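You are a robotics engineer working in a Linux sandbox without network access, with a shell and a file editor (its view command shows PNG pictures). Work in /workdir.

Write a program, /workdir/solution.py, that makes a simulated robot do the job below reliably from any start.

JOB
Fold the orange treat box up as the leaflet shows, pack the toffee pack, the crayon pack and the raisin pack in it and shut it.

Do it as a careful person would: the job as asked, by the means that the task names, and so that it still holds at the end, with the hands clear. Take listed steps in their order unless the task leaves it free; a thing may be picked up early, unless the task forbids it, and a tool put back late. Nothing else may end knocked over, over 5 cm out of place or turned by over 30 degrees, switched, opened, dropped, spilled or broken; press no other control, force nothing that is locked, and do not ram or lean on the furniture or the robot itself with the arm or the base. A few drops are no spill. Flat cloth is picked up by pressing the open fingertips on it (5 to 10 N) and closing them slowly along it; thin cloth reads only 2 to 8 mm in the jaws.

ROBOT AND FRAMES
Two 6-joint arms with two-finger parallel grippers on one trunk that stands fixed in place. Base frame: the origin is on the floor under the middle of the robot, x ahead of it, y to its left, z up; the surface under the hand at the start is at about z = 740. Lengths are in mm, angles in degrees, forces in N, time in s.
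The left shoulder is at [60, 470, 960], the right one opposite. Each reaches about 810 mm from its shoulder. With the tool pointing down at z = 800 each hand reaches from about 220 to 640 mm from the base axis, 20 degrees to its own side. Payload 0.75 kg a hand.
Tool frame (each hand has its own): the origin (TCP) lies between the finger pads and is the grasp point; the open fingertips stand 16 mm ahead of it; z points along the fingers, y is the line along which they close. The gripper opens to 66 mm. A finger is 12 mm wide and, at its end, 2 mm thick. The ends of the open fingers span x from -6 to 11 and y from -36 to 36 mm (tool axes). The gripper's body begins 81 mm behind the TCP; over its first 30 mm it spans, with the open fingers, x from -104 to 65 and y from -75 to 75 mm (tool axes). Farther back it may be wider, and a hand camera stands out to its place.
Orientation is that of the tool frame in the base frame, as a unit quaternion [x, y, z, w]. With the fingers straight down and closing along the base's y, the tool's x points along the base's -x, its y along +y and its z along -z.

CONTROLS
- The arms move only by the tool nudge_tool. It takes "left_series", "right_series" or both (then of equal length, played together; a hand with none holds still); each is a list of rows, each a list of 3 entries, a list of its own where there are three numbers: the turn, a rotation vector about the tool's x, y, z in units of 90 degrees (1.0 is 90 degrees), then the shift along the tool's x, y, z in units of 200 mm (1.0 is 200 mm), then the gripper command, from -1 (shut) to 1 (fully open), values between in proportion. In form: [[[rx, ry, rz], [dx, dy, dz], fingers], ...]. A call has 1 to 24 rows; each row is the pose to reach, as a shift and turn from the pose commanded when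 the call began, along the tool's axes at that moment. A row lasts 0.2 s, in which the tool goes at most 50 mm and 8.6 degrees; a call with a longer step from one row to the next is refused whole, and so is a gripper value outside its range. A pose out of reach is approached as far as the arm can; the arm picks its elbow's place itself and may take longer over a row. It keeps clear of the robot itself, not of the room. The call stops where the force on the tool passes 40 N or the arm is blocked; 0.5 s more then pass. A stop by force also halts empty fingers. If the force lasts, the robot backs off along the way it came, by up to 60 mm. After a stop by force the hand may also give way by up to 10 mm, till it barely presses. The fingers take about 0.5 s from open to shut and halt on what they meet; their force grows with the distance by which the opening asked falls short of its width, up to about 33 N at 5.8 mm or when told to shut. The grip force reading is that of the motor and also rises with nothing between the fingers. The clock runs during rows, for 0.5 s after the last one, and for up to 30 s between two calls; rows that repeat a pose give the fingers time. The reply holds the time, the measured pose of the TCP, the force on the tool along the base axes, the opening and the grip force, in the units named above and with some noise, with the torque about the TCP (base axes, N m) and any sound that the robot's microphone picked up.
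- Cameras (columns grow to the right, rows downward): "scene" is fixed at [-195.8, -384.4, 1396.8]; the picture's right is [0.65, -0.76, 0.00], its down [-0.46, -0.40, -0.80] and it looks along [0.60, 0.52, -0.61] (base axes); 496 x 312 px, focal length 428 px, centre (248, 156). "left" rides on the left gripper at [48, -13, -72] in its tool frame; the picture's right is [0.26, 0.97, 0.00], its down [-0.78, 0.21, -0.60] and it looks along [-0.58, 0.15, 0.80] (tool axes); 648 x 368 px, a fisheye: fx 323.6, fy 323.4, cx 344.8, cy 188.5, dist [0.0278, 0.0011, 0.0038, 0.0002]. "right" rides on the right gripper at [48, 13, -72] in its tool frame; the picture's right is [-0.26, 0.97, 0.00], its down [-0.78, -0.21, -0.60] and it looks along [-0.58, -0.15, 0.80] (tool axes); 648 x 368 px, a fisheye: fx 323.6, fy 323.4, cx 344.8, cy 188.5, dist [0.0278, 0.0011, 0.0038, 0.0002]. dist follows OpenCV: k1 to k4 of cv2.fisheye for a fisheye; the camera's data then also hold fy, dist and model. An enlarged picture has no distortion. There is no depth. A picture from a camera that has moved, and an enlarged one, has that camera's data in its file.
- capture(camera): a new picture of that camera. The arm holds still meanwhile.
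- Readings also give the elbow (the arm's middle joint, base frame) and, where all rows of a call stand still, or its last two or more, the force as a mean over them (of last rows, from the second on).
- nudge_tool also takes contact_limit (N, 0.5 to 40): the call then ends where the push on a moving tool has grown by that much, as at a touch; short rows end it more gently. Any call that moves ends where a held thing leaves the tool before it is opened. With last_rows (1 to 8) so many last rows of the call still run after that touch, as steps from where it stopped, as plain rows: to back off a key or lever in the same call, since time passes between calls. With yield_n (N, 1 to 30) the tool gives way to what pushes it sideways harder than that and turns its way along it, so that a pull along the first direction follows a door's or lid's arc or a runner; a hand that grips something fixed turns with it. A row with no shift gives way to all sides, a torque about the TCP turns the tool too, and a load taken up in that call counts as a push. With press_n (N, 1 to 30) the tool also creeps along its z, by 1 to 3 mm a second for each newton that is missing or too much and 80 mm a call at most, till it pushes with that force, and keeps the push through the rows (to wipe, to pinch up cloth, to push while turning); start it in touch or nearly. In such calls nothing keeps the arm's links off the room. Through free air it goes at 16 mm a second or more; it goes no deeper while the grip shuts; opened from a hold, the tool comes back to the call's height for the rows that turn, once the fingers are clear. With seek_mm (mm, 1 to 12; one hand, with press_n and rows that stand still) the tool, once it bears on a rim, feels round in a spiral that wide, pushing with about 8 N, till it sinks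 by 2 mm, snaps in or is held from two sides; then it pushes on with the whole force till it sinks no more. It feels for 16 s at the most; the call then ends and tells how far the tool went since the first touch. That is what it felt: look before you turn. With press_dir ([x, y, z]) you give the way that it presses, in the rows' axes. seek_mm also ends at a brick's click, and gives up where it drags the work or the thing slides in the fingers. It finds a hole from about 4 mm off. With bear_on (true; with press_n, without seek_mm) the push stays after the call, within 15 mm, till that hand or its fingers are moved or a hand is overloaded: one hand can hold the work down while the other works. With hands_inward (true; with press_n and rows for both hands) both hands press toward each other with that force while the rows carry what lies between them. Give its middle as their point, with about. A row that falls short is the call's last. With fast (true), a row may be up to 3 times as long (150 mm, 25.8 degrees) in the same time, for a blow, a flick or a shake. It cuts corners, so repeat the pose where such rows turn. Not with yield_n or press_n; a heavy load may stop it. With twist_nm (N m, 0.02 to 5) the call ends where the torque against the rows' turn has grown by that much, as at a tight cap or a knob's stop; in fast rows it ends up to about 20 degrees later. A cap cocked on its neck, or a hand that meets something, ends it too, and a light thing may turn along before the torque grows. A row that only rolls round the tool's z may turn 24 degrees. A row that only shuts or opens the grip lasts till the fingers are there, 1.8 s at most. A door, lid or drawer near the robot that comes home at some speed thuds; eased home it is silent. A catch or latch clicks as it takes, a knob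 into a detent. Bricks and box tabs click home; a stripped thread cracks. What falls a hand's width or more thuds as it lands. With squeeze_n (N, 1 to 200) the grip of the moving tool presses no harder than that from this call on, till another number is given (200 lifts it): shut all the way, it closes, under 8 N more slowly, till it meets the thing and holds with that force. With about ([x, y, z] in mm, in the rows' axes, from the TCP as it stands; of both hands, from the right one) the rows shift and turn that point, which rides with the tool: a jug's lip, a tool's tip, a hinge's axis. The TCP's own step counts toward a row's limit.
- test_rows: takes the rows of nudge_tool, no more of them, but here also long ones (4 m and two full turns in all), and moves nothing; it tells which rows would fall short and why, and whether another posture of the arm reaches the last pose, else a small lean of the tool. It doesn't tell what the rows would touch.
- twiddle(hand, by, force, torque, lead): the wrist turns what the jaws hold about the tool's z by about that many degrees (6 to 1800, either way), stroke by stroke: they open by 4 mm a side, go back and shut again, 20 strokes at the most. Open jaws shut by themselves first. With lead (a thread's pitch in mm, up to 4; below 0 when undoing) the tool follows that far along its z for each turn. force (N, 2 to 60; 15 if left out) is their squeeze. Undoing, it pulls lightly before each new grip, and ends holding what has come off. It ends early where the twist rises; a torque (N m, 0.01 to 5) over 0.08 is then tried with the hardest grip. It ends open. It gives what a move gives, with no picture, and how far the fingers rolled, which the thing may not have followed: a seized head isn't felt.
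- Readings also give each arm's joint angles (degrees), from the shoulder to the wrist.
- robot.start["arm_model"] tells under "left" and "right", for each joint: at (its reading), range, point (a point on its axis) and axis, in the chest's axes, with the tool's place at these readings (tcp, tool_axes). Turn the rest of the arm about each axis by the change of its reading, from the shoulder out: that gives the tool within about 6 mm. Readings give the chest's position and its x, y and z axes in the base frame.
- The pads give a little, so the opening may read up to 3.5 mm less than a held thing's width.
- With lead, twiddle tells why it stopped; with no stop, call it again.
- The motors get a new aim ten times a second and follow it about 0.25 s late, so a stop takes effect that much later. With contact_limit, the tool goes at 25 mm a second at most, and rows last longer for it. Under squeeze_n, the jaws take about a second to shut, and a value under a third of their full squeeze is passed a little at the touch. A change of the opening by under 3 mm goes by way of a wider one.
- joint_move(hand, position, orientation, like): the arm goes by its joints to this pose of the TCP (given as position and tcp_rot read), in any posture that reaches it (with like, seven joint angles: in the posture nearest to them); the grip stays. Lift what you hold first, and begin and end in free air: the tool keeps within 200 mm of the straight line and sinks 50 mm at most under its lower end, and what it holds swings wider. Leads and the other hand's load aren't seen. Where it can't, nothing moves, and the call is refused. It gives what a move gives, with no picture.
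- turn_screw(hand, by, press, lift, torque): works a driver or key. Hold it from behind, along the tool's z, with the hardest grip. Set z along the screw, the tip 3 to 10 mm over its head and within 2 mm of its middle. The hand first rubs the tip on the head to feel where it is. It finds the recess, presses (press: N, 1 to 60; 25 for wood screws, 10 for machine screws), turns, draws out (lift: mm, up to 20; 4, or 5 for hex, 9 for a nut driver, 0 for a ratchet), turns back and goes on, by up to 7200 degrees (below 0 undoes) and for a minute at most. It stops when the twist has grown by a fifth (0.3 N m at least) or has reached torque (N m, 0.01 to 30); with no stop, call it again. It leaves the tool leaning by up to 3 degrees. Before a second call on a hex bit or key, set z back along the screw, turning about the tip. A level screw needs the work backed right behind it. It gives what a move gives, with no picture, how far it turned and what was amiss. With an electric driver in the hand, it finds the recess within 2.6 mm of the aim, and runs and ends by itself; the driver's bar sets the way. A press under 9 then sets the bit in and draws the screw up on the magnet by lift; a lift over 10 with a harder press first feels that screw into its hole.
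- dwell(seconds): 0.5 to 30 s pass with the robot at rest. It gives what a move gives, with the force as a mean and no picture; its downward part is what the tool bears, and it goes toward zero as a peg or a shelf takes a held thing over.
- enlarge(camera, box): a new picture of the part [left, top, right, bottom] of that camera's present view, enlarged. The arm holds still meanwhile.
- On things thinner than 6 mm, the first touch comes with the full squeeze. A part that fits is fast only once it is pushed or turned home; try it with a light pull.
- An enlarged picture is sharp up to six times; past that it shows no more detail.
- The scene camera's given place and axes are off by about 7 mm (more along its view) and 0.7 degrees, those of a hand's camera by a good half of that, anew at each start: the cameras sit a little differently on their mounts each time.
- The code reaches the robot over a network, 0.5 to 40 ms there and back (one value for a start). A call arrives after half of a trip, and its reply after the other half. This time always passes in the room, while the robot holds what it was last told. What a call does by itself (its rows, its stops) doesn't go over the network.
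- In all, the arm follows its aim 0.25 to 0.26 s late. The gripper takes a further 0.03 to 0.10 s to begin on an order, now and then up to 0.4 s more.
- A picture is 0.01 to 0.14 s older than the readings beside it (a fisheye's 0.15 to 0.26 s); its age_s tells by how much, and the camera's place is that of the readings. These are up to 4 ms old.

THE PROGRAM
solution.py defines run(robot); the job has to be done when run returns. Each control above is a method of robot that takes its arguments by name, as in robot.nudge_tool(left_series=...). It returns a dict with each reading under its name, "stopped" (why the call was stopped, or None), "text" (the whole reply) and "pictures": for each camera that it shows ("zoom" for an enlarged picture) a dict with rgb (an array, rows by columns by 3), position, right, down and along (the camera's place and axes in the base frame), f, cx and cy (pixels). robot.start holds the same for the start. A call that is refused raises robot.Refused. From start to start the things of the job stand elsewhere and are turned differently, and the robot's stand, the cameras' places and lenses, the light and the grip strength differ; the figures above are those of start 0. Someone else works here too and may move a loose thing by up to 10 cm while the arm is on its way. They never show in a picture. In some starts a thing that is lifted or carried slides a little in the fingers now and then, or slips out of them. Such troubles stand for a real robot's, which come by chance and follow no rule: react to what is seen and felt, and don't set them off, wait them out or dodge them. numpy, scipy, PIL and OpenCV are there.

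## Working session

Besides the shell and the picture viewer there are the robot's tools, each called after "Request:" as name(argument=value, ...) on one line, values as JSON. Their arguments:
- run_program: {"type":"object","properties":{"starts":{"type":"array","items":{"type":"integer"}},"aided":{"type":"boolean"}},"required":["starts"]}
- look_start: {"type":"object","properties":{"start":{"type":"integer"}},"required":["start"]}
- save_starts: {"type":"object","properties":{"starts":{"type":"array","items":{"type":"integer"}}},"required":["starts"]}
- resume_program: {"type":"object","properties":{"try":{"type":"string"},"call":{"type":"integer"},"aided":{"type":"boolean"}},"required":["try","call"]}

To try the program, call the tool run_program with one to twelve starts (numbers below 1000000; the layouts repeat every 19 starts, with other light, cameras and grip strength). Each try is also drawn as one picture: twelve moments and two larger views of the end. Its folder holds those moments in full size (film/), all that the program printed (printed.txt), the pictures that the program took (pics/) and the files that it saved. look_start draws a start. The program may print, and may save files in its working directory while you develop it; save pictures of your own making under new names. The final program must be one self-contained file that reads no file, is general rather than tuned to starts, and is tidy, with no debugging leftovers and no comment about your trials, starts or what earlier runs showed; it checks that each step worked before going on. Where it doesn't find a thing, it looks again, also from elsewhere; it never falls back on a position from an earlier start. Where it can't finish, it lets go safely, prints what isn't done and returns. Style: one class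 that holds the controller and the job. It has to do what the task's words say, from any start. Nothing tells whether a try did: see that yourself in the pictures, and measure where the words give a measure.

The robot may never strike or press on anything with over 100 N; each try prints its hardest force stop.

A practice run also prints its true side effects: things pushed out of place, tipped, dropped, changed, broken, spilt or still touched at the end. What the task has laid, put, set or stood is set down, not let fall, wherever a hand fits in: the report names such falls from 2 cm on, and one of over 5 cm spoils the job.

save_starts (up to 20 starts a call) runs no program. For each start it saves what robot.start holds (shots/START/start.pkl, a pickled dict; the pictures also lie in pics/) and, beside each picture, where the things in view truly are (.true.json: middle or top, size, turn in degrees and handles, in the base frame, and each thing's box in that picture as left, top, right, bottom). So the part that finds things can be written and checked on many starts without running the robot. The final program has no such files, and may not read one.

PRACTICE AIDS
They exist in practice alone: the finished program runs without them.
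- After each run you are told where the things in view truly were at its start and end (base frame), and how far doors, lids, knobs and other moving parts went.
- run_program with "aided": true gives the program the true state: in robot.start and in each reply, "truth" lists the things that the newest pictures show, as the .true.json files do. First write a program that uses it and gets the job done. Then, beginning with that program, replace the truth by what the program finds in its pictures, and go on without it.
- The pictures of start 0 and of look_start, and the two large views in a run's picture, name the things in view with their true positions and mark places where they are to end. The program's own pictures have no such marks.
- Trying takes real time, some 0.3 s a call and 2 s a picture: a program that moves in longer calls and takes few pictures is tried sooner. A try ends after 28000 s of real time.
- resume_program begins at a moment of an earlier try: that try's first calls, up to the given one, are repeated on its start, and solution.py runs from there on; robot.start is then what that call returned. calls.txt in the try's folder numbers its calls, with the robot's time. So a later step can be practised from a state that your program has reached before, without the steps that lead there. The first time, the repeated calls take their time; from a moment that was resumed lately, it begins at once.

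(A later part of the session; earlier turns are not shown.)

```bash
cd /workdir && ls && wc -l src/* dev.py ex/e2[3-9].py
```

```text
__pycache__
b
core0.py
core1.py
des.py
dev.py
ex
geo.py
kin.py
kin0.py
last
lib.py
mock.py
mont.py
pics
plot.py
pnp5.pkl
pnp6.pkl
runs
shots
solution.py
src
start0
t.py
t2.py
v
vis0.py
  139 src/a_head.py
   54 src/b_box.py
  176 src/m_ctrl.py
  345 dev.py
   17 ex/e23.py
    4 ex/e24.py
    4 ex/e25.py
    5 ex/e26.py
    8 ex/e27.py
   10 ex/e28.py
    6 ex/e29.py
  768 total
```

```bash
cd /workdir && cat src/a_head.py src/b_box.py
```

```text
"""Folds the roll-end treat box, packs three small packs into it and shuts it."""
import re
from types import SimpleNamespace

import cv2
import numpy as np
from scipy import ndimage
from scipy.spatial.transform import Rotation

HANDS = ("left", "right")
TABLE = 740.0
TIP = np.array([3.5, 0.0, 16.0])
FULL = 66.0
JOINTS = [0, 1, 3, 4, 5, 6]
JOINT_LOW = np.radians([-170, -100, 10, -172, -100, -173])
JOINT_HIGH = np.radians([170, 68, 174, 172, 122, 173])
# How far each joint trails its command after turning backward (row 0) and forward (row 1).
JOINT_LAG = np.radians([[0.16, 1.4, 0.6, 0.1, 0.25, 0.15], [-0.15, -0.6, -0.35, -0.25, -0.25, -0.1]])
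LAG_SPREAD = np.radians([0.2, 0.7, 0.5, 0.4, 0.3, 0.2])
JOINT_STIFFNESS = np.array([40.0, 230.0, 190.0, 9.0, 33.0, 9.0])
# The hand behind its fingers, as (lowest corner, highest corner) in tool axes.
HAND_BLOCKS = np.array([
    [[-20, -75, -100], [22, 75, -73]], [[-40, -25, -135], [12, 25, -98]], [[-113, -22, -138], [-38, 22, -92]],
    [[20, -24, -92], [63, 24, -68]], [[-42, -42, -225], [42, 42, -135]]], float)
UP = np.array([0.0, 0.0, 1.0])


class GiveUp(Exception):
    """A step of the job could not be done."""


def unit(v):
    v = np.asarray(v, float)
    return v / np.linalg.norm(v, axis=-1, keepdims=True)


def rot(v):
    """Rotation matrix of a rotation vector in radians."""
    angle = np.sqrt(v[0] ** 2 + v[1] ** 2 + v[2] ** 2)
    if angle < 1e-12:
        return np.eye(3)
    x, y, z = np.asarray(v) / angle
    k = np.array([[0, -z, y], [z, 0, -x], [-y, x, 0]])
    return np.eye(3) + np.sin(angle) * k + (1 - np.cos(angle)) * k @ k


def rotvec(matrix):
    return Rotation.from_matrix(matrix).as_rotvec()


def turn(axis, degrees):
    return rot(unit(axis) * np.radians(degrees))


def heading(degrees):
    return np.array([np.cos(np.radians(degrees)), np.sin(np.radians(degrees)), 0.0])


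def attitude(facing, lean=0.0, toward=0.0):
    """Tool axes: fingers down, hand camera facing that way, then fingers leant toward a heading."""
    down = np.diag([-1.0, 1.0, -1.0])
    return turn(heading(toward - 90), lean) @ turn(UP, facing) @ down


def make_arm(start, hand):
    model, chest = start["arm_model"][hand], np.array(start["chest position"])
    rest = np.radians(model["at"])[JOINTS]
    return SimpleNamespace(
        rest=rest, points=np.array(model["point"])[JOINTS] + chest, axes=unit(np.array(model["axis"])[JOINTS]),
        tcp=np.array(model["tcp"]) + chest, frame=Rotation.from_matrix(np.array(model["tool_axes"]).T).as_matrix(),
        offset=np.zeros(6), mount=np.zeros(6), lag=JOINT_LAG.copy(),
        sent=rest.copy(), goal=rest.copy(), read=rest.copy(), width=FULL, push=np.zeros(3),
        lead=np.zeros(6))


def forward(arm, q):
    """Pose of the TCP at joint angles q, with the joints' points and axes."""
    frame, shift, points, axes = np.eye(3), np.zeros(3), [], []
    for axis, point, angle in zip(arm.axes, arm.points, q - arm.rest):
        points.append(frame @ point + shift)
        axes.append(frame @ axis)
        step = rot(axis * angle)
        shift = shift + frame @ (point - step @ point)
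        frame = frame @ step
    return frame @ arm.tcp + shift, frame @ arm.frame, np.array(points), np.array(axes)


def inverse(arm, place, frame, q):
    """Joint angles near q for a pose of the TCP, or None."""
    q = q.copy()
    for _ in range(40):
        p, r, points, axes = forward(arm, q)
        miss = np.r_[place - p, rotvec(frame @ r.T)]
        if np.abs(miss[:3]).max() < 0.01 and np.abs(miss[3:]).max() < 1e-4:
            return q
        step = np.linalg.lstsq(np.vstack([np.cross(axes, p - points).T, axes.T]), miss, rcond=None)[0]
        q += step * min(1.0, 0.3 / np.abs(step).max())
    return None


def deflection(arm, q, force):
    """How far the joints must be commanded beyond q for the fingertips to push with a force."""
    place, frame, points, axes = forward(arm, q + arm.offset)
    return np.cross(axes, place + frame @ TIP - points) @ force / 1000 / JOINT_STIFFNESS


def hand_blocks(width):
    """The hand with its fingers at an opening, as blocks in tool axes."""
    slices = [(-5, 11, 0, 7, 4, 16), (-11, 14, 1, 13, -12, 4), (-18, 18, 2, 19, -28, -12), (-27, 28, 4, 27, -73, -28)]
    fingers = [[[x0, min(ys), z0], [x1, max(ys), z1]] for x0, x1, y0, y1, z0, z1 in slices for side in (-1, 1)
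               for ys in [(side * (width / 2 + y0), side * (width / 2 + y1))]]
    return np.r_[HAND_BLOCKS, fingers]


def block_points(blocks, spacing=14.0):
    """Points along the edges of blocks."""
    points = []
    for low, high in blocks:
        grid = np.stack(np.meshgrid(*(np.linspace(a, b, 2 + int((b - a) / spacing)) for a, b in zip(low, high))), -1)
        points.append(grid[((grid == low) | (grid == high)).sum(-1) >= 2])
    return np.concatenate(points)


def gap_to_blocks(points, blocks):
    beyond = np.maximum(blocks[:, 0] - points[:, None], points[:, None] - blocks[:, 1])
    return (np.linalg.norm(beyond.clip(0), axis=-1) + beyond.max(-1).clip(None, 0)).min()


def arm_gap(arms, angles, widths):
    """The least distance between the two hands and forearms."""
    shapes = []
    for hand in HANDS:
        place, frame, joints, _ = forward(arms[hand], angles[hand])
        blocks = hand_blocks(widths[hand])
        forearm = joints[4] + np.linspace(0, 1, 12)[:, None] * (joints[2] - joints[4])
        shapes.append((place, frame, blocks, block_points(blocks) @ frame.T + place, forearm))
    return min(min(gap_to_blocks((other[3] - place) @ frame, blocks),
                   gap_to_blocks((other[4] - place) @ frame, blocks) - 35)
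               for (place, frame, blocks, _, _), other in zip(shapes, shapes[::-1]))
# The box's own frame: origin under the middle of its floor, x toward the lid, y to the left, z up.
CARD = 3.0


def both_sides(half):
    return half + [(x, -y) for x, y in half[::-1]]


def box_panels():
    """Each panel of the flat blank: its parent, a point of its crease, the way out from there, its outline."""
    panels = {
        "floor": (None, (0, 0), (1, 0), both_sides([(-51.5, 83.2), (51.5, 83.2)])),
        "front": ("floor", (-51.5, 0), (-1, 0),
                  both_sides([(-89.5, 0.5), (-91, 5.5), (-95, 9.3), (-100, 10.7), (-100, 81.7), (-51.5, 81.7)])),
        "back": ("floor", (51.5, 0), (1, 0), both_sides([(51.5, 81.7), (100.5, 81.7)])),
        "lid": ("back", (100.5, 0), (1, 0), both_sides([(100.5, 73), (200.6, 73)])),
        "tuck": ("lid", (200.6, 0), (1, 0),
                 both_sides([(200.6, 68.2), (221, 68.2), (229, 67.5), (236, 63), (241, 56), (242.7, 46)]))}
    ear = [(98.5, 80), (96.5, 104), (81, 128.3), (57.5, 128.3), (54, 124.5), (54, 80)]
    for side, sign in zip(HANDS, (1, -1)):
        for name, parent, crease, outline in (
                ("back ear", "back", 80, ear), ("front ear", "front", 80, [(-x, y) for x, y in ear]),
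                ("outer", "floor", 83.2, [(-52.7, 83.2), (-52.7, 132.2), (52.7, 132.2), (52.7, 83.2)]),
                ("top", side + " outer", 132.2, [(-52.7, 132.2), (-52.7, 134), (-48.7, 134), (-48.7, 139),
                                                 (48.7, 139), (48.7, 134), (52.7, 134), (52.7, 132.2)]),
                ("inner", side + " top", 139, [(-48.7, 139), (-45.8, 187.5), (-9.7, 187.5), (-8, 190.5),
                                               (8, 190.5), (9.7, 187.5), (45.8, 187.5), (48.7, 139)]),
                ("wing", "lid", 72, [(102.5, 72), (104, 79), (109, 86), (118, 95), (130, 104), (145, 112.6),
                                     (179, 112.6), (194, 73.5), (194, 72)])):
            panels[side + " " + name] = (parent, (0, sign * crease), (0, sign), [(x, sign * y) for x, y in outline])
    return {name: SimpleNamespace(parent=parent, crease=np.r_[crease, CARD / 2], axis=np.cross(np.r_[out, 0.0], UP),
                                  outline=np.array(outline, float))
            for name, (parent, crease, out, outline) in panels.items()}


PANELS = box_panels()


def folded(angles):
    """For each panel, the turn and the shift that take points of the flat blank to where these folds put them."""
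    places = {None: (np.eye(3), np.zeros(3))}
    for name, panel in PANELS.items():
        frame, shift = places[panel.parent]
        step = rot(panel.axis * np.radians(angles.get(name, 0.0)))
        places[name] = frame @ step, shift + frame @ (panel.crease - step @ panel.crease)
    return places


def on_panel(angles, name, point):
    """Where a point of the flat blank is, on a panel folded by these angles."""
    frame, shift = folded(angles)[name]
    return frame @ np.asarray(point, float) + shift
```

```bash
cd /workdir && cat src/m_ctrl.py
```

```text
class BoxPacker:
    """Drives both arms and does the job."""

    def __init__(self, robot):
        self.robot = robot
        self.reply = robot.start
        self.arms = {hand: make_arm(robot.start, hand) for hand in HANDS}
        self.origin, self.axes = np.zeros(3), np.eye(3)
        self.options = {}

    # ------------------------------------------------------------------ arms

    def pose(self, hand, aimed=False):
        """Where the middle of the fingertips is (or is aimed), and the tool axes, in the base frame."""
        arm = self.arms[hand]
        place, frame = forward(arm, (arm.goal if aimed else arm.read) + arm.offset)[:2]
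        return place + frame @ TIP, frame

    def joints_for(self, hand, tip, frame, near=None):
        """Joint readings that put the fingertips at a pose, or None where it is out of reach."""
        arm = self.arms[hand]
        q = inverse(arm, tip - frame @ TIP, frame, (arm.goal if near is None else near) + arm.offset)
        if q is None or np.any(q - arm.offset < JOINT_LOW) or np.any(q - arm.offset > JOINT_HIGH):
            return None
        return q - arm.offset

    def take_reply(self, reply):
        self.reply = reply
        for hand, arm in self.arms.items():
            angles = np.radians(reply[hand + "_joint angles"])[JOINTS]
            frame = Rotation.from_quat(reply[hand + "_tcp_rot"]).as_matrix()
            q = inverse(arm, np.array(reply[hand + "_position"]), frame, angles)
            arm.read = angles if q is None else q

    def send(self, tracks):
        """Plays, for each hand, an equally long list of (joint command, opening)."""
        count = len(next(iter(tracks.values())))
        before = {hand: self.arms[hand].sent for hand in tracks}
        rows = []
        for k in range(count):
            parts = 1
            for hand, track in tracks.items():
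                a, b = (forward(self.arms[hand], q) for q in (before[hand], track[k][0]))
                size = max(np.linalg.norm(a[0] - b[0]) / 46, np.linalg.norm(rotvec(a[1].T @ b[1])) / 0.14)
                parts = max(parts, int(np.ceil(size)))
            for part in range(1, parts + 1):
                rows.append({hand: (before[hand] + (track[k][0] - before[hand]) * part / parts, track[k][1])
                             for hand, track in tracks.items()})
            before = {hand: track[k][0] for hand, track in tracks.items()}
        for first in range(0, len(rows), 24):
            batch, series = rows[first:first + 24], {}
            for hand in tracks:
                arm = self.arms[hand]
                p0, r0 = forward(arm, arm.sent)[:2]
                series[hand + "_series"] = [
                    [(rotvec(r0.T @ r) / (np.pi / 2)).tolist(), (r0.T @ (p - p0) / 200).tolist(), 2 * width / FULL - 1]
                    for (p, r, _, _), width in ((forward(arm, row[hand][0]), row[hand][1]) for row in batch)]
            self.take_reply(self.robot.nudge_tool(**series, **self.options))
            self.options = {}
            stopped = self.reply["stopped"] or ("out of reach" if "out of reach" in self.reply["text"] else "")
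            for hand in tracks:
                arm = self.arms[hand]
                arm.sent, arm.width = batch[-1][hand]
                if stopped:
                    arm.sent = arm.read.copy()
            if "left the tool" in stopped:
                done = first + int(re.search(r"row (\d+)", stopped).group(1)) - 1
                return self.send({hand: [row[hand] for row in rows[done:]] for hand in tracks})
            if stopped:
                for hand in tracks:
                    self.arms[hand].goal = self.arms[hand].read.copy()
                raise GiveUp("a move was cut short: " + stopped)

    def follow(self, paths, hold=0, free=True):
        """Follows lists of (joint readings, opening), leading each joint by what friction holds it back."""
        count = max(len(path) for path in paths.values()) + hold
        tracks, runs = {}, {}
        for hand, path in paths.items():
            arm = self.arms[hand]
            at, command, run, track = arm.read.copy(), arm.sent - arm.lead, np.zeros(6), []
            for k in range(count):
                q, width = path[min(k, len(path) - 1)]
                step = q - at
                moves = np.abs(step) > np.radians(0.03)
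                command = np.where(moves, q - np.where(step > 0, arm.lag[1], arm.lag[0]), command)
                run = np.where(moves, np.where(run * step > 0, run + step, step), run)
                at = np.where(moves, q, at)
                arm.lead = deflection(arm, q, arm.push) if arm.push.any() else np.zeros(6)
                track.append((command + arm.lead, width))
            arm.goal, tracks[hand], runs[hand] = path[-1][0], track, run
        self.send(tracks)
        if free and hold:
            for hand, run in runs.items():
                arm = self.arms[hand]
                for j in np.flatnonzero(np.abs(run) > np.radians(0.1)):
                    side = int(run[j] > 0)
                    arm.lag[side, j] += 0.6 * (arm.read[j] - arm.sent[j] - arm.lag[side, j])
                arm.lag = np.clip(arm.lag, JOINT_LAG - LAG_SPREAD, JOINT_LAG + LAG_SPREAD)

    def plan(self, hand, poses, step=8.0):
        """Joint path along straight lines through poses (tip, frame, opening) of the base frame."""
        arm = self.arms[hand]
        tip, frame = self.pose(hand, aimed=True)
        q, width, path = arm.goal, arm.width, []
        for to_tip, to_frame, to_width in poses:
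            to_width = width if to_width is None else to_width
            twist = rotvec(frame.T @ to_frame)
            parts = int(max(1, np.ceil(np.linalg.norm(to_tip - tip) / step),
                            np.ceil(np.degrees(np.linalg.norm(twist)) / min(7.0, step / 2))))
            for t in np.arange(1, parts + 1) / parts:
                q = self.joints_for(hand, tip + (to_tip - tip) * t, frame @ rot(twist * t), q)
                if q is None:
                    raise GiveUp("the %s hand cannot reach %s" % (hand, np.round(to_tip)))
                path.append((q, width + (to_width - width) * t))
            tip, frame, width = to_tip, to_frame, to_width
        return path

    def settle(self, hands, within=0.8, tries=3):
        """Corrects hands in free air until their fingertips are where they are aimed."""
        for _ in range(tries):
            late = [hand for hand in hands
                    if np.linalg.norm(self.pose(hand)[0] - self.pose(hand, aimed=True)[0]) > within]
            if not late:
                return
            self.follow({hand: [(self.arms[hand].goal, self.arms[hand].width)] for hand in late}, hold=1)

    def posture(self, hand, tip, frame):
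        """Joint readings for a pose with the wrist not flipped, or None."""
        arm = self.arms[hand]
        for roll, twist in ((0, 0), (1.4, 0), (-1.4, 0), (0, 2), (0, -2), (1.4, 2), (1.4, -2), (-1.4, 2), (-1.4, -2)):
            q = inverse(arm, tip - frame @ TIP, frame, np.array([arm.rest[0], 0.6, 1.6, roll, 1.0, twist]))
            if q is not None:
                q = (q - arm.offset + np.pi) % (2 * np.pi) - np.pi
                if q[4] > 0 and np.all(q > JOINT_LOW) and np.all(q < JOINT_HIGH):
                    return q
        return None

    def travel(self, hand, point, frame, width=None):
        """Goes by the joints, through free air, to a pose of the box's frame."""
        arm = self.arms[hand]
        q = self.posture(hand, self.to_base(point), self.axes @ frame)
        if q is None:
            raise GiveUp("the %s hand cannot reach %s" % (hand, np.round(self.to_base(point))))
        parts = 1 + int(np.abs(q - arm.goal).max() / 0.13)
        width = arm.width if width is None else width
        self.follow({hand: [(arm.goal + (q - arm.goal) * (k + 1) / parts, width) for k in range(parts)]})

    def press(self, hand, force):
        """Bears down on what the fingertips touch, without sliding, until the hand is moved again."""
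        arm = self.arms[hand]
        lead = deflection(arm, arm.read, -force * UP)
        slack = (arm.lag[0] - arm.lag[1]) / 2
        command = arm.read - arm.lag.mean(0) + lead + np.clip(lead, -slack, slack)
        arm.goal = arm.read.copy()
        self.send({hand: [(arm.sent + (command - arm.sent) * t, arm.width) for t in (0.5, 1.0)]})

    def to_base(self, point):
        return self.origin + self.axes @ np.asarray(point, float)

    def to_box(self, point):
        return (np.asarray(point, float) - self.origin) @ self.axes

    def go(self, step=8.0, hold=0, free=False, exact=False, **routes):
        """Moves hands together through waypoints (point, frame, opening) given in the box's frame."""
        paths = {}
        for hand, route in routes.items():
            frame, poses = self.pose(hand, aimed=True)[1], []
            for point, *more in route:
                frame = self.axes @ more[0] if more and more[0] is not None else frame
                poses.append((self.to_base(point), frame, more[1] if len(more) > 1 else None))
            paths[hand] = self.plan(hand, poses, step)
        self.follow(paths, hold=max(hold, int(exact)), free=free or exact)
        if exact:
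            self.settle(list(routes))
```

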